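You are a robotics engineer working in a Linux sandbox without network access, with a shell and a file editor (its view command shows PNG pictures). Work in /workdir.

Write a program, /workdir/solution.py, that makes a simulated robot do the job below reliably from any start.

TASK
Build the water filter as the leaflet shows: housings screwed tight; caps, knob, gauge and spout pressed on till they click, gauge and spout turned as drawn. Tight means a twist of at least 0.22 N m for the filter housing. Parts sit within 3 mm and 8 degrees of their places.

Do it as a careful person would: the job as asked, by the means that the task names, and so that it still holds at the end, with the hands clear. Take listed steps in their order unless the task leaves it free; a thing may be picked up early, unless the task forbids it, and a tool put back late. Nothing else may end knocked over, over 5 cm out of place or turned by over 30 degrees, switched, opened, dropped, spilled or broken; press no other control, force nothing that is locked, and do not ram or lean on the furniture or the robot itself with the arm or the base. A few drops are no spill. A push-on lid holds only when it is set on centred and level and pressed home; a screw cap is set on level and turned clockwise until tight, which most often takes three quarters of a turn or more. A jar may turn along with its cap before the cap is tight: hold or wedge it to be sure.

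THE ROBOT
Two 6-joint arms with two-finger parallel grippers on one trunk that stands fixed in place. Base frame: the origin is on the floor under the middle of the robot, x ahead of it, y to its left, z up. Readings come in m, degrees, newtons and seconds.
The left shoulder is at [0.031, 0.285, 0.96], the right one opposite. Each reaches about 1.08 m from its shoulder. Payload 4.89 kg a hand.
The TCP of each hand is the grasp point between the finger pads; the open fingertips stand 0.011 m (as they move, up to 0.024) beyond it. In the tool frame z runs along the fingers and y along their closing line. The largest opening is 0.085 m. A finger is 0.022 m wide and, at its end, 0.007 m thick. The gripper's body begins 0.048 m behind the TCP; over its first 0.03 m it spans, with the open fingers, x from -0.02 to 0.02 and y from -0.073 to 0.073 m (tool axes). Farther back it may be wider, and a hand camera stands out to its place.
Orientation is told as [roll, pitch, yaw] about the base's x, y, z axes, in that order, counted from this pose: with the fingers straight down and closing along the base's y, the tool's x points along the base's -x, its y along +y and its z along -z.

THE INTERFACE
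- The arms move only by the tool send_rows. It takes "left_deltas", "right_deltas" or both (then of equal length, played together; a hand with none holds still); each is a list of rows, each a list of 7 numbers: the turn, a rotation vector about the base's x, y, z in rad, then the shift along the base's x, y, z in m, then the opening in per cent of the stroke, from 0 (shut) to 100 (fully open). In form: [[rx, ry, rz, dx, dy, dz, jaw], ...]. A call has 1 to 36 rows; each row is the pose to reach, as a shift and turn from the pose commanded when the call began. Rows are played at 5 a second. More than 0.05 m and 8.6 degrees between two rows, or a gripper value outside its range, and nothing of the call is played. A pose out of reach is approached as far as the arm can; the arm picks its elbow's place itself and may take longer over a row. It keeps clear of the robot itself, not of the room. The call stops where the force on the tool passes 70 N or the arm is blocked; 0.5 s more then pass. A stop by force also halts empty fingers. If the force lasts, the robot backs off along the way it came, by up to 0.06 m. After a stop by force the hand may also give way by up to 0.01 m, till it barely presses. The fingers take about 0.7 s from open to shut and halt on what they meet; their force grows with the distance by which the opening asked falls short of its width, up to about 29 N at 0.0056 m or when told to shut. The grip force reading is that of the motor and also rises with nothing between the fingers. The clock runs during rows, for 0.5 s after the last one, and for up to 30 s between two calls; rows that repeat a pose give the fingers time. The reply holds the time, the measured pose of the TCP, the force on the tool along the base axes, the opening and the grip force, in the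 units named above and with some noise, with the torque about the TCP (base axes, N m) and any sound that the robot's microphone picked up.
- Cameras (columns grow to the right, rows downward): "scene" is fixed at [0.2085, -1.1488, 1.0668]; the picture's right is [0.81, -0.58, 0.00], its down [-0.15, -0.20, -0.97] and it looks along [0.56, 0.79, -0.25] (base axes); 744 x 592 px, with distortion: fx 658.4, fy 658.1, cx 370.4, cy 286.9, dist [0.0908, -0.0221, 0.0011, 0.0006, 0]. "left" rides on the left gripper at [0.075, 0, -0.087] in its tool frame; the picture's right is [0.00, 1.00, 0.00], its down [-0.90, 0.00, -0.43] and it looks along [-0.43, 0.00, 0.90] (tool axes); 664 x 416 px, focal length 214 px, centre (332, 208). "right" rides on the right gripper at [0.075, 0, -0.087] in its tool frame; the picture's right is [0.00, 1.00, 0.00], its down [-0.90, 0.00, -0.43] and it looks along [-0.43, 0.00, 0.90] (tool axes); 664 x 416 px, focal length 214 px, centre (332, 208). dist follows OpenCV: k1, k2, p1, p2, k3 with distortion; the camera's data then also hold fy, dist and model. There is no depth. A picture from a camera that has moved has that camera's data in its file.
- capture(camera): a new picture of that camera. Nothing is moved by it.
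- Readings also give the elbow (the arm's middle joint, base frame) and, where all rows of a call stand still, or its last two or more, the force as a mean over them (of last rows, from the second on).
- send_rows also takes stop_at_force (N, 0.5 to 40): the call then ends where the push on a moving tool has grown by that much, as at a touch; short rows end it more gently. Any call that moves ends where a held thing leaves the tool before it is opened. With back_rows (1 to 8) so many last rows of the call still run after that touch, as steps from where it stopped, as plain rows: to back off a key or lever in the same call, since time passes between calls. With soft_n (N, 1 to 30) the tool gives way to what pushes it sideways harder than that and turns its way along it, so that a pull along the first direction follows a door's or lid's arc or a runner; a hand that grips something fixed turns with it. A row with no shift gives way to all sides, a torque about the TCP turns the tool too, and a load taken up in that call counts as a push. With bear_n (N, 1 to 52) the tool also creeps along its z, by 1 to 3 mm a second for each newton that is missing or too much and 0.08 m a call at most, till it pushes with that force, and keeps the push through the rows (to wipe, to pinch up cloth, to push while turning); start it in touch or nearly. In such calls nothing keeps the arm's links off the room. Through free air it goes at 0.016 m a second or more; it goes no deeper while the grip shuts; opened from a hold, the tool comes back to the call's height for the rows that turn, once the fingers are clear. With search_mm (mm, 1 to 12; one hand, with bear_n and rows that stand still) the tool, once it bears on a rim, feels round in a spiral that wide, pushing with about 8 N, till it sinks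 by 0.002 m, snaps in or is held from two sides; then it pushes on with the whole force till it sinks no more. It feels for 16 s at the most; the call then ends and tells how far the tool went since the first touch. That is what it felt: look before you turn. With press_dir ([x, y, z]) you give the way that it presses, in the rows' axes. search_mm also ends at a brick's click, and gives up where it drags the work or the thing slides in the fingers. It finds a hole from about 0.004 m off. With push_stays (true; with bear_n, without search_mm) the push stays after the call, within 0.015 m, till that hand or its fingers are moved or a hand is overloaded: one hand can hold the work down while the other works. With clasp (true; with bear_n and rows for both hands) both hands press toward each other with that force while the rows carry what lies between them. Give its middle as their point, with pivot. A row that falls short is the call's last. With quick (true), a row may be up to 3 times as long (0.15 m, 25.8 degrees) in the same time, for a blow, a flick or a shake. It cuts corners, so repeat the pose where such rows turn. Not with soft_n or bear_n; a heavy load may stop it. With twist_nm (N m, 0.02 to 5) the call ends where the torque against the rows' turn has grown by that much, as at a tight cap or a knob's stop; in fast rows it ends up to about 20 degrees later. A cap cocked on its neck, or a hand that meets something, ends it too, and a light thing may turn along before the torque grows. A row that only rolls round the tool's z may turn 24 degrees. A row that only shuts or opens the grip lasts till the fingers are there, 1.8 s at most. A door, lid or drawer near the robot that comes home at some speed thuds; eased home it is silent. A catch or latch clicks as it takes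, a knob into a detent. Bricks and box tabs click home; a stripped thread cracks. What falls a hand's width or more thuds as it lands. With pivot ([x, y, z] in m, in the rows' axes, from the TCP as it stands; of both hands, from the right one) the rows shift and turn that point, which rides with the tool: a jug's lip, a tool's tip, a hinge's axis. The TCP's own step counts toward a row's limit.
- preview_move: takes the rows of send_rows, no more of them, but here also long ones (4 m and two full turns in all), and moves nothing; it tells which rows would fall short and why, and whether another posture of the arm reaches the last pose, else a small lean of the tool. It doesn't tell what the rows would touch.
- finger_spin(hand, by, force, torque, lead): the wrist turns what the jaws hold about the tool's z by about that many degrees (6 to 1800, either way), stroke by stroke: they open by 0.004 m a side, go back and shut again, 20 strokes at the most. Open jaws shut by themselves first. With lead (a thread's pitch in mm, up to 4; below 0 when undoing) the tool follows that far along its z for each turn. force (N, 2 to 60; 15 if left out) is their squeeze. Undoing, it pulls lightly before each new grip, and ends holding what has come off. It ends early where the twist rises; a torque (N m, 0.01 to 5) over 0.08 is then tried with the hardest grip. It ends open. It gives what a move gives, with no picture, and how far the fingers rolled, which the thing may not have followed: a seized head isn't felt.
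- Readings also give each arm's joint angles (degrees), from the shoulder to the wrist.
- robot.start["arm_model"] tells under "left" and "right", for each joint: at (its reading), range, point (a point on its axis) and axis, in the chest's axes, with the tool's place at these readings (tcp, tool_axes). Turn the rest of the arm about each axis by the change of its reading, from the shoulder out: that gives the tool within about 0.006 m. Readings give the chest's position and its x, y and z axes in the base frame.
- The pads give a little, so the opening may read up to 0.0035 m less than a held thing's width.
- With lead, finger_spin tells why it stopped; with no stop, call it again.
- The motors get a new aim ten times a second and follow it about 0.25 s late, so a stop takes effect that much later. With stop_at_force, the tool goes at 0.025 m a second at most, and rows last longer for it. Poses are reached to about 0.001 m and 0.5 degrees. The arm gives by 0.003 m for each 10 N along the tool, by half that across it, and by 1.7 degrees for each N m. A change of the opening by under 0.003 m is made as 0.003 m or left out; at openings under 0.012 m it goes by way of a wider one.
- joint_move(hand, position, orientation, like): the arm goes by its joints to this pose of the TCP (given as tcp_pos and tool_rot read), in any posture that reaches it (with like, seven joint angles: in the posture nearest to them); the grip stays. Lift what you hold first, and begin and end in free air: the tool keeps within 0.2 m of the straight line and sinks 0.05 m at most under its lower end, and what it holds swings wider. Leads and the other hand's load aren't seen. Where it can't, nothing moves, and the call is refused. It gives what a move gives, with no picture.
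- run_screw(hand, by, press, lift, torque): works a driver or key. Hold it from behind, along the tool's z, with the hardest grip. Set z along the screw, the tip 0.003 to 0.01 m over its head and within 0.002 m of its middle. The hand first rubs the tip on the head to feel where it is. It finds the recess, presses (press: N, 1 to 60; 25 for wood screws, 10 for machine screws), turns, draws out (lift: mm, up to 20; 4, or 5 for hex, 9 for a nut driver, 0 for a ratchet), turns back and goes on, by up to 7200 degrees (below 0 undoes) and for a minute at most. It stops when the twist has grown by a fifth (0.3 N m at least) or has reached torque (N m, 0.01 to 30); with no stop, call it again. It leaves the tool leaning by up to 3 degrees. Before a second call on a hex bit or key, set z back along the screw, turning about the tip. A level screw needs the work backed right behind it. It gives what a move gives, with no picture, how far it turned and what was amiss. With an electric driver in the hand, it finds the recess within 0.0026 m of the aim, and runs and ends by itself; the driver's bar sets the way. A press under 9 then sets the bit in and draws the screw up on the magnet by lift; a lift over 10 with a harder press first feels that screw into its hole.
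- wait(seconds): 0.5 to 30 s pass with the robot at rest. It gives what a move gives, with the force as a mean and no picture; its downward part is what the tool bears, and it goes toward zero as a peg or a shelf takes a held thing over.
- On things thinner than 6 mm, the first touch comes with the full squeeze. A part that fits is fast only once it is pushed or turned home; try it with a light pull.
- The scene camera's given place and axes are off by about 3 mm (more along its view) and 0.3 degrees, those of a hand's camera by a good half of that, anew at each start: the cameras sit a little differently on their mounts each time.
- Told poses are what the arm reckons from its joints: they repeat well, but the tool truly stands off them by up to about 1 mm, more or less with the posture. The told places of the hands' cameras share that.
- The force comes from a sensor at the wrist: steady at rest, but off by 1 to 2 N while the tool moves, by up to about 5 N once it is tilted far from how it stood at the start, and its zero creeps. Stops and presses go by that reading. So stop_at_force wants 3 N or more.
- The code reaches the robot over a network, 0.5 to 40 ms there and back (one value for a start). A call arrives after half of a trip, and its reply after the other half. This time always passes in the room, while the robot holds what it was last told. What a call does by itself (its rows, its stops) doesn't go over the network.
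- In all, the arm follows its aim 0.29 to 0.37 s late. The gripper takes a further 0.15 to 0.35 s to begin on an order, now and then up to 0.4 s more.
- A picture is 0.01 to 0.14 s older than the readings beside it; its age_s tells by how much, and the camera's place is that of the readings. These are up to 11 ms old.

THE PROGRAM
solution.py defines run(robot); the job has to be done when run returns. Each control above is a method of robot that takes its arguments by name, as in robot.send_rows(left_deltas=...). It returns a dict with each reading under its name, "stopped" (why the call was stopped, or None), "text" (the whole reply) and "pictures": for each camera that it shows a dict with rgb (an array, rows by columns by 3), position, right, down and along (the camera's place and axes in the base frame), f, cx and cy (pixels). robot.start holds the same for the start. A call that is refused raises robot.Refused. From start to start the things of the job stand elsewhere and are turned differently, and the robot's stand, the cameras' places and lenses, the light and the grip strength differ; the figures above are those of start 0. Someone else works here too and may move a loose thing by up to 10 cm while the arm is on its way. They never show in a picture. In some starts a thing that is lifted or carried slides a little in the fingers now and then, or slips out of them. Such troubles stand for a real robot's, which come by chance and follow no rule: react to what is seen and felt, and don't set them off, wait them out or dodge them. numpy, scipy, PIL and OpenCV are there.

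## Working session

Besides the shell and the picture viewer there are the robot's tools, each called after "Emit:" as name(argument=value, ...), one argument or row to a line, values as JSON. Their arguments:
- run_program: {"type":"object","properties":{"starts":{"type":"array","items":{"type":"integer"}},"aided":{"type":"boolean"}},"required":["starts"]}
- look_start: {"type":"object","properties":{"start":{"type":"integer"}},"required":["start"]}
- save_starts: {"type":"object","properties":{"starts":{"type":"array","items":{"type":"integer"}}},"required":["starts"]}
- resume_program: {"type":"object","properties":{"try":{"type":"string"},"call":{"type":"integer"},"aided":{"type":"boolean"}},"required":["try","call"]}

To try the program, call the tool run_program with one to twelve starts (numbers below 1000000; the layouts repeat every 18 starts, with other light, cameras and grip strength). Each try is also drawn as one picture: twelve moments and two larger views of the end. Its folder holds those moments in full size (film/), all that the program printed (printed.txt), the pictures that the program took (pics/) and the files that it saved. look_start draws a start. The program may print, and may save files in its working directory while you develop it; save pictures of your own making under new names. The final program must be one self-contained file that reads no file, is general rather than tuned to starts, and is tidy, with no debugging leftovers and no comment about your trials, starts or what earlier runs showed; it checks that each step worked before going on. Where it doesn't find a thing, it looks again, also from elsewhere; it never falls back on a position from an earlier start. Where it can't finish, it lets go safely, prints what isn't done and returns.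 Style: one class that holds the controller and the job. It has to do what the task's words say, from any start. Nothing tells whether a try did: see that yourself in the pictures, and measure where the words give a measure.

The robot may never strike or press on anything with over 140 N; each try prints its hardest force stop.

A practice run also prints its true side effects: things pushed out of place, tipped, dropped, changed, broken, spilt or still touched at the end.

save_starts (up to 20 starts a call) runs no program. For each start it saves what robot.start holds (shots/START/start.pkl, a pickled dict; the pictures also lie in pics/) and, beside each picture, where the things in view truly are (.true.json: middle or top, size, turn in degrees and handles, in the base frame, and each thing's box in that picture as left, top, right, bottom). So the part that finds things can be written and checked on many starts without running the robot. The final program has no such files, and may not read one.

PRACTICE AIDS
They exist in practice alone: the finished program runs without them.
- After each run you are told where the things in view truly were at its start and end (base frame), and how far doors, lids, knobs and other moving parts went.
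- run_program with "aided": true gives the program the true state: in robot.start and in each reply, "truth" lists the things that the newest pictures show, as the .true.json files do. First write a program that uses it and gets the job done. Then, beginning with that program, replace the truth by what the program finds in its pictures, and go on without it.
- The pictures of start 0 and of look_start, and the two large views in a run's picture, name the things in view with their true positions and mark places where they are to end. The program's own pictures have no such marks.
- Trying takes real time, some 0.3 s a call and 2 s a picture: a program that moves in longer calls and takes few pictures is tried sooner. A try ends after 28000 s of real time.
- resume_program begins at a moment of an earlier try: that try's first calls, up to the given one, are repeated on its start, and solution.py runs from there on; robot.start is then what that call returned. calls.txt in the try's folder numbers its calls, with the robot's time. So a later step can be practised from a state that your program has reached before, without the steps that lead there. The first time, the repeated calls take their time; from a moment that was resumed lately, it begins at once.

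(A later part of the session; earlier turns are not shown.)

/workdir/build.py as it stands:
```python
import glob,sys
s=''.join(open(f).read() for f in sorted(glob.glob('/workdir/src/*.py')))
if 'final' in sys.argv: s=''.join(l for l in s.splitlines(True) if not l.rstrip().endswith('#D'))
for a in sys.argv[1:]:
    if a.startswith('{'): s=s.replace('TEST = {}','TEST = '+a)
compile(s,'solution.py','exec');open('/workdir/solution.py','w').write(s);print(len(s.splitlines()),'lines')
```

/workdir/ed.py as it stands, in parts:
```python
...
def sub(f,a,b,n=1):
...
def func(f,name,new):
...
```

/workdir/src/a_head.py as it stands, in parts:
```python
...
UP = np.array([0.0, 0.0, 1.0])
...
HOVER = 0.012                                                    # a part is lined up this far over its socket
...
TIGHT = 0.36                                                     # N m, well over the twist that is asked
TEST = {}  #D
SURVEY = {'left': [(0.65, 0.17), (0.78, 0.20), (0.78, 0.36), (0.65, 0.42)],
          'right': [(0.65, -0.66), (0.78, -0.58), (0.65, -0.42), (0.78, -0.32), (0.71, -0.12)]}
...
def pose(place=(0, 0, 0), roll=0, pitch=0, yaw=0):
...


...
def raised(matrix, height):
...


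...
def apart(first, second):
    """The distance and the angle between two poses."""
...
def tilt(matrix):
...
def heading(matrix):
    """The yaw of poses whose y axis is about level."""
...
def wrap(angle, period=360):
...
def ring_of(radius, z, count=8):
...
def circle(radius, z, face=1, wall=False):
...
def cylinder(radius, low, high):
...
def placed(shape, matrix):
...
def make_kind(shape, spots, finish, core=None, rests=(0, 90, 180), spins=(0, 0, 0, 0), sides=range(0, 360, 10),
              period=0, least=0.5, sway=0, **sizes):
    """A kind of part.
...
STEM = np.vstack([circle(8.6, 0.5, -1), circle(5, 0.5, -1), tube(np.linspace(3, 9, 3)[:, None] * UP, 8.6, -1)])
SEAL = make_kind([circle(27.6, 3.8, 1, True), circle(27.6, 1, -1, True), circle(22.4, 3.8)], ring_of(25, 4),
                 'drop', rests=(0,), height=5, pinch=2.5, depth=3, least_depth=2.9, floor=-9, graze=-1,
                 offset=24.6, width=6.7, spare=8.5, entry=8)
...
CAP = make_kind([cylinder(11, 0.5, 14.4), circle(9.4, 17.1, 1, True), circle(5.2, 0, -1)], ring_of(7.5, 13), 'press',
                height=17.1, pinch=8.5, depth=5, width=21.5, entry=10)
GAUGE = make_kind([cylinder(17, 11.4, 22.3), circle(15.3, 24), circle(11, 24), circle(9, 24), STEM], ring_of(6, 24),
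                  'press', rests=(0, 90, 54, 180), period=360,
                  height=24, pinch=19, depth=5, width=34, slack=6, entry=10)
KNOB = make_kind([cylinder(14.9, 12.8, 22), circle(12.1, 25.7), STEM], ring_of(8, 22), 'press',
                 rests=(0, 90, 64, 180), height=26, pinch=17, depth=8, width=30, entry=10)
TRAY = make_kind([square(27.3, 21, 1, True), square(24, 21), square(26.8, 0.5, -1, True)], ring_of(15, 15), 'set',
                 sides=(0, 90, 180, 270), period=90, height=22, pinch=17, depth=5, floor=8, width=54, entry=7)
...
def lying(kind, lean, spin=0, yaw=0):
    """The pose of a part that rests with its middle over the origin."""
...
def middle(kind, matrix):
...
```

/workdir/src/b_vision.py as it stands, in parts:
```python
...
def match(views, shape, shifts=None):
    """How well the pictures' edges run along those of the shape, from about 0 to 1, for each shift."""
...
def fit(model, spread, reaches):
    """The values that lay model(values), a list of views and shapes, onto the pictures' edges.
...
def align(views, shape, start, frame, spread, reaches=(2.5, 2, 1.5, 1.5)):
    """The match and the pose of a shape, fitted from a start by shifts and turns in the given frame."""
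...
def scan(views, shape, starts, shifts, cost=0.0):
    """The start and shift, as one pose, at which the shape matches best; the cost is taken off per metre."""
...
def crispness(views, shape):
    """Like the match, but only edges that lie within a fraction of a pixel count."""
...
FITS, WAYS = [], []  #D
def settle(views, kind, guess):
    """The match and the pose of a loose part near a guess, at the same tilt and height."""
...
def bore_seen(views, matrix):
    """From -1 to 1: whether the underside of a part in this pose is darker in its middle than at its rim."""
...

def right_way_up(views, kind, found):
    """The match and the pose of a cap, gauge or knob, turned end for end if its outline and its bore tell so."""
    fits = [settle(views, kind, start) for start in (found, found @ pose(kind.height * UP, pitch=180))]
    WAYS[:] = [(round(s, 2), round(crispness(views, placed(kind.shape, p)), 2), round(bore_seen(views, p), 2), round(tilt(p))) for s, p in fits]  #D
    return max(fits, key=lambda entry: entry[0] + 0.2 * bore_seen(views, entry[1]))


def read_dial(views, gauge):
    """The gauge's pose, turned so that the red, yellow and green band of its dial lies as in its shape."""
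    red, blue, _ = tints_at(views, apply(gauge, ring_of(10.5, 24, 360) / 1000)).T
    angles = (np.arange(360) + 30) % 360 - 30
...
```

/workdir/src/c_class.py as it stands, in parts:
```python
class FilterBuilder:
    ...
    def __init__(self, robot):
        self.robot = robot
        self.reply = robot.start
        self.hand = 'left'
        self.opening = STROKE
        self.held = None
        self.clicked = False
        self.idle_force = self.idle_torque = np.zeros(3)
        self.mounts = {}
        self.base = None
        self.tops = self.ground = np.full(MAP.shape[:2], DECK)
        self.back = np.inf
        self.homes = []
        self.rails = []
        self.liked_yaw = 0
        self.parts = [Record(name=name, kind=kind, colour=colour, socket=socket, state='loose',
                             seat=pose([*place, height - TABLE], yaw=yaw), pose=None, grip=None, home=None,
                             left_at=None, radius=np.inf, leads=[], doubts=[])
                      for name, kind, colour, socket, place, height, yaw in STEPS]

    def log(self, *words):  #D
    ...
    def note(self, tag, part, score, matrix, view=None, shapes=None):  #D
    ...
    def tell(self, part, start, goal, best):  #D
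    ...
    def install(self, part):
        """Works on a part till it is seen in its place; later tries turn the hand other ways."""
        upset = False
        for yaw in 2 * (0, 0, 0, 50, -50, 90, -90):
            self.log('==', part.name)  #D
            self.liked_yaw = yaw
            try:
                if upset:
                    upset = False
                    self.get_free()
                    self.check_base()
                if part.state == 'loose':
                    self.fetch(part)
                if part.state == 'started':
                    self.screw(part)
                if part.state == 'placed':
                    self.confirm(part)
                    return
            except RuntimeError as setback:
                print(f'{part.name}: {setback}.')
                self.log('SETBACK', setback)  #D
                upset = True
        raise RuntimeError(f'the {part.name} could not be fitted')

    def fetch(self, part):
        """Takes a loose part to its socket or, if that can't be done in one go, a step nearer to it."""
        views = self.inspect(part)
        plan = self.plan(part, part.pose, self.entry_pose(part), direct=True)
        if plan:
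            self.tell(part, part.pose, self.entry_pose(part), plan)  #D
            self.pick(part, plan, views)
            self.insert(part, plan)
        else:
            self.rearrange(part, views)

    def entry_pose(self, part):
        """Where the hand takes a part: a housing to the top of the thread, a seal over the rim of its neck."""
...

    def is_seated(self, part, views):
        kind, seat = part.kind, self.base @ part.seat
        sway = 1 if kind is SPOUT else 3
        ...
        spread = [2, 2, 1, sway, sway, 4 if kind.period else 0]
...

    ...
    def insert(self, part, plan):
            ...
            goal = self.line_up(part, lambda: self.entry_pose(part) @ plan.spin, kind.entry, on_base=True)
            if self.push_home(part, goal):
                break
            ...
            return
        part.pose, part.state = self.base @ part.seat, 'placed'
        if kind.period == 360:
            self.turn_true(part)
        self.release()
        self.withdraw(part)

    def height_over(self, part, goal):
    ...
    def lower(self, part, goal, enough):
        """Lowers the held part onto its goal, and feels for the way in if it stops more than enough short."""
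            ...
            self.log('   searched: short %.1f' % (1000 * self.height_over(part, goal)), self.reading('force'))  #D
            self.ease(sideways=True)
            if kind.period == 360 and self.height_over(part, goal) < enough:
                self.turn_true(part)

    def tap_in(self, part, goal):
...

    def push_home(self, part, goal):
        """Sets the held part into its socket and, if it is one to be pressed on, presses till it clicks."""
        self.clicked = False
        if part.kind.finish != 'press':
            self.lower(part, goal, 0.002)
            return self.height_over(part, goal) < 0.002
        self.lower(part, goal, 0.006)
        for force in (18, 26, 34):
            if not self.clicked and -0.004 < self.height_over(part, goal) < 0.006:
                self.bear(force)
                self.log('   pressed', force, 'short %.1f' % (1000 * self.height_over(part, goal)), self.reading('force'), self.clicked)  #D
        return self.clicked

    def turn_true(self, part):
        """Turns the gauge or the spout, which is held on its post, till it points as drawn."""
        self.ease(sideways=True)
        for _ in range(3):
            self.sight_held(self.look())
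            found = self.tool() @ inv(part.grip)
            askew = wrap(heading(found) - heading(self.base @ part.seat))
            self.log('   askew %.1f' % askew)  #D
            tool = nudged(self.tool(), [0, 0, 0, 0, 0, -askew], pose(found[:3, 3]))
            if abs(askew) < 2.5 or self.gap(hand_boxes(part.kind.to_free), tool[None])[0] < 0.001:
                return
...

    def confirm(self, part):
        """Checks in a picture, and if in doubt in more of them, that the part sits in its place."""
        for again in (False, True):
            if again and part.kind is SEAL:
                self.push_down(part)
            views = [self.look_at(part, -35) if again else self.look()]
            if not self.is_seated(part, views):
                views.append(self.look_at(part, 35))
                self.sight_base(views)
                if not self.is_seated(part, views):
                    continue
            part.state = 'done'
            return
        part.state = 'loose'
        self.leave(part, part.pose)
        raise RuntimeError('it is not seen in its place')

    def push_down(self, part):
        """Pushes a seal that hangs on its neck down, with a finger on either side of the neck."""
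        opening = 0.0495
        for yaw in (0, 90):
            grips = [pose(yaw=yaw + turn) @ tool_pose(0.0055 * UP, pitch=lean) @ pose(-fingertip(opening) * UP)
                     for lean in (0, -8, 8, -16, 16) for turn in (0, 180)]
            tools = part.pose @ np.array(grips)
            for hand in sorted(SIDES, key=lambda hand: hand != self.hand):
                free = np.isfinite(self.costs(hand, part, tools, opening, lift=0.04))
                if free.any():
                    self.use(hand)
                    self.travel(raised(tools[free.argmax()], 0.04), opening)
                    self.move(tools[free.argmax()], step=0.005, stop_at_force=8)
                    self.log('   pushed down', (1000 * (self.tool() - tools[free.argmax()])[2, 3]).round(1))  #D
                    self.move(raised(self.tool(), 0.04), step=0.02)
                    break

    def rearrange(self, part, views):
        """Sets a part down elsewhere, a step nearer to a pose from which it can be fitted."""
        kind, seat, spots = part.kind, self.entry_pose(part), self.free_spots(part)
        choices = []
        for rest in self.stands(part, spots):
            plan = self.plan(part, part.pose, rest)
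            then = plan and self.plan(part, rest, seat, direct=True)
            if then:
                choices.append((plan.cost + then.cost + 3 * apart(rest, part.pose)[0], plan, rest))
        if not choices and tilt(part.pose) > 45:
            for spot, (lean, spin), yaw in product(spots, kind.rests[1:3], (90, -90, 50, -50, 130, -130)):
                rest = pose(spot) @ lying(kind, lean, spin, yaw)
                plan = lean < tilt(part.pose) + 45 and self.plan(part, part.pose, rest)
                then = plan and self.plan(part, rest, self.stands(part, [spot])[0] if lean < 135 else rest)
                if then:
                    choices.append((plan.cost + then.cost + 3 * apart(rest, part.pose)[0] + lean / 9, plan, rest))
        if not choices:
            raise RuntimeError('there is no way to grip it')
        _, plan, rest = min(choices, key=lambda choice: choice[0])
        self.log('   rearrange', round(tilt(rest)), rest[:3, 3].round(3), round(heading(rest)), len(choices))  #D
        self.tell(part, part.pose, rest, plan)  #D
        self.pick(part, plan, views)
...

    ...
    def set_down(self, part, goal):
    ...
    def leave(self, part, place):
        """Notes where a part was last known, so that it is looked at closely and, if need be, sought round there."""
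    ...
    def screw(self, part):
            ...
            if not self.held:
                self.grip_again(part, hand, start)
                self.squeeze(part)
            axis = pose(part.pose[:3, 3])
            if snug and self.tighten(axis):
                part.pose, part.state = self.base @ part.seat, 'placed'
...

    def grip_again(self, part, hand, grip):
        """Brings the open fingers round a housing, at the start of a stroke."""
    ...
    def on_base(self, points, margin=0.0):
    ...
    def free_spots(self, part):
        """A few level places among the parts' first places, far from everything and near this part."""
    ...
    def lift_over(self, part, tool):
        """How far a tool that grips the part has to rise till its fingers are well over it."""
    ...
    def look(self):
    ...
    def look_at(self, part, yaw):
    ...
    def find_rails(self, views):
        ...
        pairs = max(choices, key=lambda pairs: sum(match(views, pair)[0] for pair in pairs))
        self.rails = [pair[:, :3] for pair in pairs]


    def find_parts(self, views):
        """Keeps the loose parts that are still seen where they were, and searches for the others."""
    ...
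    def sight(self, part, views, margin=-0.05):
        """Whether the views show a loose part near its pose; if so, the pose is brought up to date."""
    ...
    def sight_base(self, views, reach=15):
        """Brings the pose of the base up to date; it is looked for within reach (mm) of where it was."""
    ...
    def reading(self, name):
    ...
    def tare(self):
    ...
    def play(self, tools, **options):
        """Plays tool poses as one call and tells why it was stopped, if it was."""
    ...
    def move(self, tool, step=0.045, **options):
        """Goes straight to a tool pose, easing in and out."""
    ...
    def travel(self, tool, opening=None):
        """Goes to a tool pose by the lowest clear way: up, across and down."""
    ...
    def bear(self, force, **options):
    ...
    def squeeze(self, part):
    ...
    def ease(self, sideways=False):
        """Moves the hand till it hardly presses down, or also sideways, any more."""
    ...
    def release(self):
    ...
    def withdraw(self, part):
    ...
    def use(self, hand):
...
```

```bash
cd /workdir && sed -n 701,980p src/c_class.py
```

```text
        """The cells of the map, at each level that is near them, on which a missing part may rest."""
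        kind = part.kind
        free = MAP[..., 0] < self.back
        if not self.homes:
            free = apply(inv(self.base), np.dstack([MAP, self.ground]))[..., 1] < 0.15
        if part.left_at is not None:
            free &= norm(MAP - part.left_at[:2], axis=2) < part.radius + kind.height / 2
        for at, size in self.things_like(part):
            free &= norm(MAP - at[:2], axis=2) > size
        cells = []
        for level in (TABLE, BOARD, DECK, *([RAILS] if kind is SEAL else [])):
            away = cv2.distanceTransform(np.uint8(self.ground != (BOARD if level == RAILS else level)), cv2.DIST_L2, 3)
            flat = MAP[free & (away <= (kind.width / 2 + kind.offset) / CELL + 1)]
            cells.append(np.c_[flat, np.full(len(flat), level)])
        return np.vstack(cells)

    def search_for(self, part, views, count):
        """Likely poses of a missing part, the best first; the search ends where so many good ones are found."""
        kind, cells, moved = part.kind, self.places_for(part), part.left_at is not None
        found = []
        for rest in (*kind.rests, (15, 0), (30, 0), (45, 0), (65, 0)):
            for score, place in search(views, kind, part.colour, cells, count + 5, *rest):
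                centre = middle(kind, place)
                score -= 0.15 * sum(norm(centre - spot) < 0.015 for spot in part.doubts)
                score -= 0.03 * (rest != kind.rests[0]) + 0.05 * (rest not in kind.rests)
                found.append((score - 0.2 * norm((centre - part.left_at)[:2]) if moved else score, place))
            chosen, taken = [], self.things_like(part)
            for score, place in sorted(found, key=lambda entry: -entry[0]):
                centre, radius = middle(kind, place), kind.width / 2 + kind.offset
                if score > kind.least - 0.2 and all(norm((centre - at)[:2]) > max(radius, size) for at, size in taken):
                    chosen.append((score, place))
                    taken.append((centre, radius))
            if sum(score > kind.least for score, _ in chosen) >= count and (rest == kind.rests[-1] or not moved):
                break
        self.log('   search', part.name, [(round(float(s), 2), round(tilt(p)), (1000 * middle(kind, p)).round().tolist()) for s, p in chosen[:count + 2]])  #D
        return [place for _, place in chosen[:count + 2]]

    def inspect(self, part):
        """Views of a loose part from close by; where it is not seen, it is searched for ever farther round."""
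        for yaw in (0, 0, 50, -50, 90, -90, 25):
            while part.pose is not None:
                views = self.examine(part)
                if views:
                    return views
                part.doubts.append(middle(part.kind, part.pose))
                if part.left_at is None:
                    self.leave(part, part.pose)
                part.pose = part.leads.pop(0) if part.leads else None
            self.search_again(part, yaw)
        raise LookupError(f'the {part.name} was not found')

    def search_again(self, part, yaw):
        """Searches for a part round where it was left and, from the second time on, on the whole table."""
        views = []
        if part.left_at is not None:
            if abs(part.left_at[1] - self.base[1, 3]) > 0.19:
                self.use('left' if part.left_at[1] > self.base[1, 3] else 'right')
            views = [self.look_from([*part.left_at[:2], 0.88], turn) for turn in (-90, 0, 90)]
        if part.radius > 0.2:
            self.find_parts(views + self.look_round(yaw))
        else:
            part.pose, *part.leads = self.search_for(part, views, 1) or [None]
        part.radius *= 2.5

    def examine(self, part):
        """The views that show how a part lies, if they do: one if it stands untouched, or else three."""
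        views = [self.look_at(part, 0)]
        if part.left_at is None and self.sight(part, views, margin=0.05) and tilt(part.pose) < 8:
            return views
        views += [self.look_at(part, yaw) for yaw in (-95, 95)]
        centre, guess = middle(part.kind, part.pose), part.pose
        part.pose = identify(views, part.kind, centre, self.ground_at(centre + ring_of(0.02, 0)).min())
        self.log('   identified', [(round(float(s), 2), round(tilt(p))) for s, p in sorted(FITS, key=lambda e: -e[0])[:8]])  #D
        if self.sight(part, views):
            return views
        part.pose = guess
        return None

    def sight(self, part, views, margin=-0.05):
        """Whether the views show a loose part near its pose; if so, the pose is brought up to date."""
        kind = part.kind
        if kind is CAP or (kind is GAUGE or kind is KNOB) and abs(tilt(part.pose) - 90) > 80:
            score, found = right_way_up(views, kind, part.pose)
            self.log('      ways', WAYS)  #D
        else:
            score, found = settle(views, kind, part.pose)
        self.note('sight%d' % len(views), part, score, found, views[-1])  #D
        if score < kind.least + margin or share(views, part.colour, apply(found, kind.spots))[0] < 0.4:
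            return False
        part.pose = read_dial(views, found) if kind is GAUGE and tilt(found) < 70 else found
        return True

    def sight_base(self, views, reach=15):
        """Brings the pose of the base up to date; it is looked for within reach (mm) of where it was."""
        if self.held:
            views = [hidden(view, [apply(self.tool() @ inv(self.held.grip), self.held.kind.hull)]) for view in views]
        shape = self.base_shape()
        shown = np.any([in_sight(view, placed(shape, self.base)) for view in views], axis=0)
        shape = shape[shown] if shown.sum() > 20 else shape
        spread, reaches = [2, 2, 0, 0, 0, 0.5], (4, 3, 2, 1.5)
        score, base = align(views, shape, self.base, self.base, spread, reaches)
        self.log('      base edges', shown.sum(), '%.2f' % score)  #D
        if score < 0.3:
            starts = [self.base @ pose(yaw=yaw) for yaw in np.arange(-reach // 5, reach // 5 + 1)]
            start = scan([blurred(view) for view in views], shape[::3], starts, lattice(reach, 3))
            other, moved = align(views, shape, start, start, spread, reaches)
            self.log('      base scanned', '%.2f' % other, (1000 * (moved - self.base)[:2, 3]).round(1))  #D
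            if other > score + 0.05:
                score, base = other, moved
        self.note('base %s' % (1000 * (base - self.base)[:2, 3]).round(1), None, score, base)  #D
        if score < 0.2:
            raise RuntimeError('the base is not where it was')
        self.shift_base(base)

    def check_base(self):
        """Looks the base over from two sides, since it may have been pushed."""
        place = apply(self.base, [-0.05 - 0.08 * SIDES[self.hand], -0.035, 0.16])
        self.sight_base([self.look_from(place, yaw - 25 * SIDES[self.hand]) for yaw in (-40, 40)], reach=105)

    def sight_held(self, view):
        """Measures how the part lies between the fingers, where it may have slid down, swung or rolled."""
        part, tool = self.held, self.tool()
        kind, guess = part.kind, tool @ inv(part.grip)
        if kind is SPOUT and part.grip[1, 0] > 0.7:  # the arch hides all else, and shows nothing but the roll
            rolls = [guess @ pose(yaw=yaw) for yaw in np.arange(-24, 24.1, 0.5)]
            found = scan([view], CREST, rolls, lattice(0, 1, range(-8, 3, 2)))
            self.note('held', part, match([view], placed(CREST, found))[0], found, view)  #D
            found[:3, 3] = guess[:3, 3]
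            part.grip = inv(found) @ tool
            return
        pinch = tool @ pose([0, 0, fingertip(kind.width) - kind.depth])
        spread = [1.5, 0.4, 1.5, 0.5, 2, 3 if kind.period and kind is not TRAY else 0]
        score, found = align([view], kind.shape, guess, pinch, spread)
        slides = np.array([aside * tool[:3, 0] - down * UP for aside in (-1, 0, 1) for down in range(-4, 21)]) / 1000
        for swings, margin in (([0], 0.1), (range(-30, 31, 3), 0.22)):
            starts = [nudged(guess, [0, 0, 0, 0, swing, 0], pinch) for swing in swings]
            other, slid = align([view], kind.shape, scan([view], kind.shape, starts, slides, 3), pinch, spread)
            self.log('      other %.2f against %.2f' % (other, score), (1000 * (inv(tool) @ (slid - guess))[:3, 3]).round(1))  #D
            if other > score + margin:
                self.log('   slid: %.2f against %.2f' % (other, score))  #D
                score, found = other, slid
        if kind is GAUGE and tilt(found) < 20:
            found = read_dial([view], found)
        self.note('held', part, score, found, view, [placed(kind.shape, found), placed(self.base_shape(), self.base)])  #D
        self.log('      in hand', (1000 * (inv(tool) @ (found - guess))[:3, 3]).round(1), '%.1f deg' % apart(found, guess)[1])  #D
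        if score > 0.25:
            part.grip = inv(found) @ tool

    def line_up(self, part, goal, entry, on_base):
        """Carries the held part over a goal (a function that gives it) and corrects its place by sight."""
        height = entry + HOVER
        self.travel(raised(goal() @ part.grip, height))
        for _ in range(3):
            view = self.look()
            self.sight_held(view)
            if on_base:
                self.sight_base([view])
            tool = raised(goal() @ part.grip, height)
            distance, angle = apart(tool, self.tool())
            if angle > 3 and not np.isfinite(self.costs(self.hand, part, (goal() @ part.grip)[None], part.kind.to_free)[0]):
                raise RuntimeError('it has slid too far in the fingers')
            self.move(tool, step=0.01)
            if distance < 0.002 and angle < 2:
                break
        self.tare()
        return goal()

    # Moving

    def reading(self, name):
        return np.array(self.reply[f'{self.hand}_{name}'])

    def tare(self):
        self.idle_force, self.idle_torque = self.reading('force'), self.reading('wrist_torque')

    def tool(self):
        return tool_pose(self.reading('tcp_pos'), *self.reading('tool_rot'))

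    def play(self, tools, **options):
        """Plays tool poses as one call and tells why it was stopped, if it was."""
        now = self.tool()
        rows = [[*Rotation.from_matrix(tool[:3, :3] @ now[:3, :3].T).as_rotvec().tolist(),
                 *(tool - now)[:3, 3].tolist(), 100 * self.opening / STROKE] for tool in tools]
        self.reply = self.robot.send_rows(**{f'{self.hand}_deltas': rows}, **options)
        self.clicked |= any(sound in str(self.reply.get('heard')) for sound in ('snap', 'click'))
        stopped, part = self.reply['stopped'], self.held
        if self.reply.get('heard') or stopped: self.log('   *', self.reply.get('heard'), str(stopped)[:70])  #D
        if part and ('left the tool' in str(stopped) or self.reading('gripper_width') < 0.6 * part.kind.width):
            self.lose(part)
            raise RuntimeError('it slipped out of the fingers')
        return stopped

    def move(self, tool, step=0.045, **options):
        """Goes straight to a tool pose, easing in and out."""
        now = self.tool()
        (halfway,), angle = between(self.hand, now, tool, [0.5])
        if angle > 165:
            self.move(halfway)
            return self.move(tool)
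        count = int(np.clip(1.5 * max(apart(now, tool)[0] / step, angle / 8) + 1, 1, 35))
        times = np.minimum(np.arange(1, count + 2) / count, 1)
        stopped = self.play(between(self.hand, now, tool, times ** 2 * (3 - 2 * times))[0], **options)
        distance, angle = apart(self.tool(), tool)
        if not options and (stopped or distance > 0.008 or angle > 3):
            self.log('   off by', distance, angle, self.reply['text'][:300])  #D
            raise RuntimeError('the arm was held up on its way')

    def travel(self, tool, opening=None):
        """Goes to a tool pose by the lowest clear way: up, across and down."""
        now, part = self.tool(), self.held
        opening = self.opening if opening is None else opening
        boxes = hand_boxes(part.kind.width) if part else np.vstack([hand_boxes(self.opening), hand_boxes(opening)[:6]])
        shares = np.linspace(0, 1, int(apart(now, tool)[0] / 0.012 + apart(now, tool)[1] / 8) + 2)
        for height in min(now[2, 3], tool[2, 3]) + np.arange(0, 0.3, 0.012):
            start, end = (self.within_reach(raised(matrix, height - matrix[2, 3]), 0.812) if height > matrix[2, 3]
                          else matrix for matrix in (now, tool))
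            way = between(self.hand, start, end, shares)[0]
            bodies = [(boxes, way)]
            if part:
                bodies.append((np.array([[part.kind.hull.min(0), part.kind.hull.max(0)]]), way @ inv(part.grip)))
            if all(min(self.headroom(*body).min(), self.gap(*body).min()) > 0.0115 for body in bodies):
                break
        if not reachable(self.hand, way, span=0.815, twist=165).all():
            self.log('SETB way', start.round(2), end.round(2), np.round(arm_posture(self.hand, way[::4]), 2))  #D
            raise RuntimeError('there is no clear way for the arm')
        if start[2, 3] > now[2, 3]:
            self.move(start, step=0.03)
        self.opening = opening
        if part and TEST: self.inject(part, self.tool(), end)  #D
        self.move(end)
        if end[2, 3] > tool[2, 3]:
            self.move(tool, step=0.025)

    def bear(self, force, **options):
        self.play([self.tool()] * 8, bear_n=force, press_dir=[0, 0, -1], **options)

    def squeeze(self, part):
        self.tare()
        self.opening = 0.0
        self.play([self.tool()] * 2)
        self.log('   width', self.reading('gripper_width'), self.reading('force'))  #D
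        if abs(self.reading('gripper_width') - part.kind.width) > 0.003:
            self.opening = part.kind.to_grip
            self.play([self.tool()] * 2)
            raise RuntimeError('the fingers did not close on it')
        self.held = part

    def ease(self, sideways=False):
        """Moves the hand till it hardly presses down, or also sideways, any more."""
        for _ in range(3):
            push = (self.reading('force') - self.idle_force) * [sideways, sideways, 1]
            push[2] = max(push[2] - 0.5, 0)
            if norm(push) > 2:
                self.play([pose(push / STIFFNESS) @ self.tool()] * 2)

    def release(self):
        if self.held:
            self.ease()
            self.opening, self.held = self.held.kind.to_free, None
            self.play([self.tool()] * 2)

    def withdraw(self, part):
        self.move(raised(self.tool(), max(self.lift_over(part, self.tool()), 0.01)), step=0.02)

    def park(self):
        self.travel(tool_pose([0.45, 0.48 * SIDES[self.hand], 1.0]), STROKE)

    def use(self, hand):
        if hand != self.hand:
            self.park()
            self.hand = hand


def run(robot):
    FilterBuilder(robot).build()
```

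```bash
cd /workdir && cp -r src src_021 && cat > e7.py <<'EOF'
from ed import *
sub('a', '''GAUGE = make_kind([cylinder(17, 11.4, 22.3), circle(15.3, 24), circle(11, 24), circle(9, 24), STEM], ring_of(6, 24),
                  'press', rests=(0, 90, 54, 180), period=360,
                  height=24, pinch=19, depth=5, width=34, slack=6, entry=10)''',
'''GAUGE = make_kind([cylinder(17, 11.4, 22.3), circle(15.3, 24), STEM], ring_of(6, 24), 'press', rests=(0, 90, 54, 180),
                  period=360, height=24, pinch=19, depth=5, width=34, slack=6, entry=10)''')
func('b', 'right_way_up', '''
def right_way_up(views, kind, found):
    """The match and the pose of a small part, turned end for end if its outline and its bore tell so.

    The tray upside down has no edge that it lacks upright, so it needs a clearly better match to count.
    """
    fits = [settle(views, kind, start) for start in (found, found @ pose(kind.height * UP, pitch=180))]
    WAYS[:] = [(round(s, 2), round(crispness(views, placed(kind.shape, p)), 2), round(bore_seen(views, p), 2), round(tilt(p))) for s, p in fits]  #D
    return max(fits, key=lambda fit: fit[0] + (0.05 * fit[1][2, 2] if kind is TRAY else 0.2 * bore_seen(views, fit[1])))
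''')
sub('c', "if kind is CAP or (kind is GAUGE or kind is KNOB) and abs(tilt(part.pose) - 90) > 80:",
 "if kind is CAP or (kind is GAUGE or kind is KNOB or kind is TRAY) and abs(tilt(part.pose) - 90) > 80:")
sub('c', "        self.clicked = False\n        self.idle_force", "        self.idle_force")
sub('c', "left_at=None, radius=np.inf, leads=[], doubts=[])", "left_at=None, radius=np.inf, leads=[], doubts=[], pushed=False)")
sub('c', '''                if part.state == 'placed':
                    self.confirm(part)
                    return
''', '''                if part.state == 'placed':
                    self.confirm(part)
                if part.state == 'done':
                    return
''')
func('c', 'is_seated', '''
    def sight_seated(self, part, views):
        """Whether the views show a part in its place, and by how much it is turned there."""
        kind, seat = part.kind, self.base @ part.seat
        sway = 1 if kind.period == 360 else 3
        yaws = np.arange(-kind.period / 2, kind.period / 2) if kind.period and kind is not GAUGE else [0]
        start = scan(views, kind.shape, [seat @ pose(yaw=yaw) for yaw in yaws], np.zeros((1, 3)))
        spread = [2, 2, 1, sway, sway, 4 if kind.period else 0]
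        score, found = align(views, kind.shape, start, pose(middle(kind, seat)), spread, (4, 3, 2, 1.5))
        if kind is GAUGE:
            found = read_dial(views, found)
        self.note('confirm%d' % len(views), part, score, found, views[-1])  #D
        local = inv(seat) @ found
        askew = wrap(heading(local), kind.period) if kind.period else 0
        self.log('      seat off', (1000 * local[:3, 3]).round(1), 'askew %.1f' % askew)  #D
        if kind.period == 360: self.log('   askew %.1f' % askew)  #D
        return score > kind.least - 0.13 and norm(local[:3, 3]) < 0.0025 and tilt(local) < 6, askew
''')
func('c', 'pick', '''
    def take_hold(self, part, plan, views):
        kind, before = part.kind, part.pose
        self.use(plan.hand)
        lift = self.lift_over(part, before @ plan.grip)
        self.travel(raised(before @ plan.grip, lift), kind.to_grip)
        close = self.look()
        if part.state == 'loose':
            self.leave(part, before)
            if not self.sight(part, [*views, close]) or match([close], placed(kind.shape, part.pose)) < kind.least / 2:
                raise RuntimeError('it is no longer where it was')
            if apart(before, part.pose)[1] > 15:
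                raise RuntimeError('it lies otherwise than it seemed')
        tool = part.pose @ plan.grip
        self.move(raised(tool, lift - 0.008))
        self.tare()
        self.move(tool, step=0.006, stop_at_force=6)
        if self.tool()[2, 3] - tool[2, 3] > 0.002:
            raise RuntimeError('the fingers met something on the way down')
        self.ease()
        self.squeeze(part)
        part.grip = inv(part.pose) @ self.tool()

    def pick(self, part, plan, views):
        self.take_hold(part, plan, views)
        height = part.kind.entry + HOVER if self.on_base(part.pose[:3, 3]) else 0.025
        self.move(raised(self.tool(), height), step=0.015)
''')
sub('c', '''        part.pose, part.state = self.base @ part.seat, 'placed'
        if kind.period == 360:
            self.turn_true(part)
        self.release()
''', '''        part.pose, part.state = self.base @ part.seat, 'placed'
        self.release()
''')
sub('c', '''            self.ease(sideways=True)
            if kind.period == 360 and self.height_over(part, goal) < enough:
                self.turn_true(part)
''', '''            self.ease(sideways=True)
''')
func('c', 'push_home', '''
    def push_home(self, part, goal):
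        """Sets the held part into its socket and, if it is one to be pressed on, presses till it clicks."""
        if part.kind.finish != 'press':
            self.lower(part, goal, 0.002)
            return self.height_over(part, goal) < 0.002
        self.lower(part, goal, 0.006)
        for force in (18, 26, 34):
            if part.state == 'loose' and -0.004 < self.height_over(part, goal) < 0.006:
                self.bear(force)
                self.log('   pressed', force, 'short %.1f' % (1000 * self.height_over(part, goal)), self.reading('force'), part.state)  #D
        return part.state == 'placed' or self.is_fast()

    def is_fast(self):
        """Whether the held part stays where it is in a light pull."""
        self.ease()
        start = self.tool()
        self.play([raised(start, 0.003)] * 4)
        pull = (self.idle_force - self.reading('force'))[2]
        self.log('   pull %.1f' % pull)  #D
        self.play([start] * 2)
        return pull > 1.5
''')
func('c', 'turn_true', '')
func('c', 'confirm', '''
    def confirm(self, part):
        """Checks in one picture or, if in doubt, in three that the part sits in its place, and helps if it does not."""
        kind, views = part.kind, [self.look()]
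        seated, askew = self.sight_seated(part, views)
        if not seated or abs(askew) > 3.5:
            views += [self.look_at(part, self.liked_yaw + yaw) for yaw in (-40, 40)]
            self.sight_base(views)
            seated, askew = self.sight_seated(part, views)
        if (seated or kind.finish == 'press') and abs(askew) < 4.5:
            part.state = 'done'
        elif kind.finish == 'press':
            self.turn_true(part, askew)
        elif kind is SEAL and not part.pushed:
            self.push_down(part)
        else:
            if kind.finish != 'screw':
                part.state, part.pushed = 'loose', False
                self.leave(part, part.pose)
            raise RuntimeError('it is not seen in its place')

    def turn_true(self, part, askew):
        """Grips the gauge or the spout again and turns it on its post till it points as drawn."""
        seat = self.base @ part.seat
        part.pose = seat @ pose(yaw=askew)
        goal = part.pose @ pose(yaw=-np.clip(askew, -45, 45))
        plan = self.plan(part, part.pose, goal, direct=True)
        if not plan:
            raise RuntimeError('there is no way to turn it')
        self.tell(part, part.pose, goal, plan)  #D
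        self.take_hold(part, plan, [])
        self.move(goal @ part.grip, twist_nm=0.5)
        self.log('   turned', self.reading('force') - self.idle_force, self.reading('wrist_torque') - self.idle_torque)  #D
        part.pose = goal
        self.release()
        self.withdraw(part)
''')
sub('c', '''        opening = 0.0495
''', '''        opening, part.pushed = 0.0495, True
''')
func('c', 'rearrange', '''
    def rearrange(self, part, views):
        """Sets a part down elsewhere, a step nearer to a pose from which it can be fitted."""
        kind, seat = part.kind, self.entry_pose(part)
        spots = self.free_spots(part)
        for (lean, spin), spot in product(kind.rests[:3 if tilt(part.pose) > 45 else 1], spots):
            choices = []
            stands = self.stands(part, [spot])
            for rest in [pose(spot) @ lying(kind, lean, spin, yaw) for yaw in range(0, 360, 30)] if lean > 8 else stands:
                plan = lean < tilt(part.pose) + 45 and self.plan(part, part.pose, rest)
                then = plan and self.plan(part, rest, seat if lean < 8 else stands[0] if lean < 135 else rest, lean < 8)
                if then:
                    choices.append((plan.cost + then.cost, plan, rest))
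            if choices:
                _, plan, rest = min(choices, key=lambda choice: choice[0])
                self.log('   rearrange', round(tilt(rest)), rest[:3, 3].round(3), round(heading(rest)), len(choices))  #D
                self.tell(part, part.pose, rest, plan)  #D
                self.pick(part, plan, views)
                return self.set_down(part, rest @ plan.spin)
        raise RuntimeError('there is no way to grip it')
''')
sub('c', '''                self.grip_again(part, hand, start)
                self.squeeze(part)
''', '''                self.grip_again(part, hand, start)
                self.tare()
                self.squeeze(part)
''')
sub('c', '''    def squeeze(self, part):
        self.tare()
''', '''    def squeeze(self, part):
''')
sub('c', '''        self.clicked |= any(sound in str(self.reply.get('heard')) for sound in ('snap', 'click'))
        stopped, part = self.reply['stopped'], self.held
''', '''        stopped, part = self.reply['stopped'], self.held
        if part and part.kind.finish == 'press' and any(word in str(self.reply.get('heard')) for word in CLICKS):
            if apart(self.tool() @ inv(part.grip), self.base @ part.seat)[0] < 0.012:
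                part.pose, part.state = self.base @ part.seat, 'placed'
''')
sub('a', "TEST = {}  #D\n", "CLICKS = 'click', 'snap'\nTEST = {}  #D\n")
sub('c', "if other > score + 0.05:\n                score, base = other, moved", "if other > max(score + 0.05, 0.27):\n                score, base = other, moved")
sub('c', "        self.rails = [pair[:, :3] for pair in pairs]\n\n\n", "        self.rails = [pair[:, :3] for pair in pairs]\n\n")
EOF
python3 e7.py && grep -n "clicked" src/*.py; python3 build.py && cat dry.py | head -80; grep -h "base edges" runs/01[89]*/log.txt runs/02*/log.txt | awk '{print $NF}' | sort -n | awk '{a[NR]=$1} END{print NR, a[1], a[int(NR*.01)+1], a[int(NR*.05)], a[int(NR*.2)], a[int(NR*.5)]}'
```

```text
1648 lines
from H import *
class Fake:
    class Refused(Exception): pass
    def __init__(s):
        s.T={'left':tool_pose([.53,.18,1.02]),'right':tool_pose([.5,-.25,1.06])};s.w={'left':.085,'right':.085};s.t=0;s.n=0;s.turn=0;s.tq=0;s.start=s.rep()
    def rep(s,stopped=None,heard=None):
        d=dict(time=s.t,stopped=stopped,heard=heard,text='')
        for h,T in s.T.items():
            d.update({h+'_tcp_pos':T[:3,3].copy(),h+'_tool_rot':Rotation.from_matrix(T[:3,:3]*[-1,1,-1]).as_euler('xyz',degrees=True),h+'_force':[0,0,0],h+'_wrist_torque':[0,0,s.tq],h+'_gripper_width':s.w[h]})
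        return d
    def send_rows(s,**k):
        h='left' if 'left_deltas' in k else 'right';R=np.array(k[h+'_deltas']);assert 1<=len(R)<=36;T0=s.T[h];prev=T0;st=None
        for r in R:
            T=T0.copy();T[:3,:3]=Rotation.from_rotvec(r[:3]).as_matrix()@T0[:3,:3];T[:3,3]+=r[3:6];d,a=apart(T,prev);assert d<.0499 and a<8.59,(d,a);prev=T;s.t+=.2
            assert reachable(h,T,.817,170),('unreach',h,T[:3,3])
            if 'twist_nm' in k:
                s.turn+=5
                if s.turn>1085: st='twist';s.turn=-1;break
        if s.turn==-1 and len(R)==1: s.tq+=.1
        if R[0,6]>0 and s.tq>0: s.tq=0;s.turn=0
        if 'stop_at_force' in k and R[0,6]==0: prev=raised(prev,.01 if k['stop_at_force']==3.5 and s.part.kind is not GRID else .004)
        s.T[h]=prev;s.t+=.5;s.n+=1;s.w[h]=R[-1,6]/100*.085 or s.part.kind.width
        return s.rep(st,'snap' if k.get('bear_n',0)>15 else None)
def dry(r,verbose=False,mod=None):
    F=Fake();B=FilterBuilder(F);L=[];B.log=lambda *a:L.append(' '.join(map(str,a)))
    B.base,B.tops,P=ld(r+'/found.pkl');B.shift_base(B.base)
    for p,T in zip(B.parts,P): p.pose=p.home=T
    B.homes=[T[:2,3] for T in P]+[B.base[:2,3]];B.back=max(x for x,_ in B.homes)+.065
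    import H;H.match=getattr(H,'match0',H.match);B.find_rails([V(r,'sr%d'%k,'r') for k in range(5)])
    if mod: mod(B)
    v=V(r,'cr0');B.look=lambda:v;B.truth=None;os.chdir('/workdir/tmpd')
    import H
    H.fit0=getattr(H,'fit0',H.fit);H.match0=getattr(H,'match0',H.match)
    H.fit=lambda model,spread,reaches:(model(np.zeros(len(spread))),np.zeros(len(spread)))[1]
    H.match=lambda views,shape,shifts=None:np.full(1 if shifts is None else len(shifts),.7)
    H.share=lambda views,c,s,shifts=None:np.ones(1)
    H.settle=lambda views,kind,guess:(.7,guess);H.read_dial=lambda v,g:g;H.right_way_up=lambda v,k,f:(.7,f)
    H.scan=lambda views,shape,starts,shifts,cost=0:starts[len(starts)//2]
    def ident(views,kind,c,l): return F.part.pose
    H.identify=ident
    H.print=lambda *a:None;B.park();out=[];t0=time.time()
    for p in B.parts:
        F.part=p;L.clear()
        try: B.install(p)
        except RuntimeError as e: out.append('FAIL %s %s %s'%(p.name,e,L[-3:]));p.pose=B.base@p.seat;p.state='done';B.held=None;continue
        pl=[l for l in L if 'plan' in l or 'SETB' in l or 'rearr' in l];ns=sum('stroke' in l for l in L)
        if verbose: print(p.name,*pl,ns or '',sep=' |')
        last=pl[-1].split()
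        out.append('%s%s'%(last[1][0].upper(),last[5])+('*%d'%len(pl) if len(pl)>1 else '')+('/%d'%ns if ns else '')+('!%s(%s,%s)'%(last[3],last[-2],last[-1]) if float(last[3])>3.5 else ''))
    print(r[-7:],'%.0fs %d calls cpu %.0f:'%(F.t,F.n,time.time()-t0),' '.join(out),flush=True)
if __name__=='__main__':
    for r in RUNS[int(sys.argv[1])::int(sys.argv[2])]: dry(r,len(sys.argv)>3)
88 -0.01 -0.01 -0.01 0.50 0.61
```

```bash
cd /workdir && (timeout 500 python3 dry.py 0 2 > o1.txt 2>&1 & timeout 500 python3 dry.py 1 2 > o2.txt 2>&1; wait); cat o1.txt o2.txt | cut -c1-260
```

```text
_start1 855s 381 calls cpu 17: R0!5.0(4,5) R0!5.0(4,5) R0!5.0(4,5) L0 L0 L0 L0 L0 L0 L0/7 L0/7 R0/7 R5 R5 R5 R15!4.4(16,4) R5 R20!5.9(9,4) R0 R0
_start3 876s 399 calls cpu 18: R0!5.3(3,5) R0!5.3(3,5) R0!5.3(3,5) L0 L0 L0 L0 L0 L0 L0/7 L0/7 L5/7 R5 R5 R5 R15!4.4(15,4) R5 R20!5.8(9,4) R0 R0
_start5 861s 390 calls cpu 18: R0!5.0(4,5) R0!5.0(4,5) R0!5.0(4,5) L0 L0 L0 L0 L0 L0 L0/7 L0/7 L0/7 R5 R5 R5 R15!4.4(16,4) R5 R20!6.1(8,4) R0 R0
_start7 871s 391 calls cpu 21: L0!5.6(4,5) R0!5.1(4,5) R0!5.1(4,5) L0 L0 L0 L0 L0 L0 L0/7 L0/7 L0/7 R5 R5 R5 R15!4.4(16,4) R5 R20!6.1(9,4) R0 R0
start15 873s 384 calls cpu 19: R0!5.0(4,5) R0!5.0(4,5) R0!5.0(4,5) L0 L0 L10 L0 L0 R0 L0/7 L0/7 R0/7 R5 R5 R5 R15!4.4(15,4) R5 R20!5.9(9,4) R0 R0
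start17 865s 392 calls cpu 20: R0!5.1(4,5) R0!5.1(4,5) R0!5.1(4,5) L0 L0 L0 L0 L0 L0 L0/7 L0/7 L0/7 R5 R5 R5 R15!4.4(16,4) R5 R20!6.0(9,4) R0 R0
_start2 902s 407 calls cpu 17: R10!7.4(3,2) R0!5.3(4,5) R0!5.0(4,5) L10 L15 L25 L10 L15!4.0(33,7) R5 L10/9 L20/9 L30/8 R5 R5 R5 R15!4.4(16,4) R5 R20!5.9(9,4) R0 R0
_start4 856s 384 calls cpu 17: R0!5.3(3,5) R0!5.3(3,5) R0!5.3(3,5) L0 L0 L0 L0 L0 L0 L0/7 L0/7 L5/7 R5 R5 R5 R15!4.4(14,4) R5 R20!5.9(9,4) R0 R0
_start6 877s 389 calls cpu 17: R0!5.4(4,5) R0!5.0(4,5) R0!5.0(4,5) L0 L0 L5 L0 L0 R0 L0/7 L5/7 L10/8 R5 R5 R5 R15!4.4(16,4) R5 R20!5.8(10,4) R0 R0
_start8 853s 379 calls cpu 18: R0!5.1(4,5) R0!5.1(4,5) R0!5.1(4,5) L0 L0 L0 L0 L0 L0 L0/7 L0/7 L0/7 R5 R5 R5 R15!4.5(16,4) R5 R20!6.1(9,4) R0 R0
start16 901s 402 calls cpu 19: R0!5.1(4,5) R0!5.0(4,5) R0!5.0(4,5) L0 L5 L15 L0 L5 R0 L0/7 L10/8 L20/8 R5 R5 R5 R15!4.4(16,4) R5 R20!5.8(10,4) R0 R0
start18 875s 391 calls cpu 18: R0!5.4(2,5) R0!5.4(2,5) R0!5.4(2,5) L0 L0 L5 L0 L0 R0 L0/7 L0/7 L10/8 R5 R5 R5 R15!4.4(13,4) R5 R20!5.6(10,4) R0 R0
```

```bash
cd /workdir && python3 build.py "{'drop':0.7,'which':['cap','tray'],'only':['cap','gauge','tray','spout'],'twist':['spout','gauge'],'seed':2}"
```

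```text
1648 lines
```

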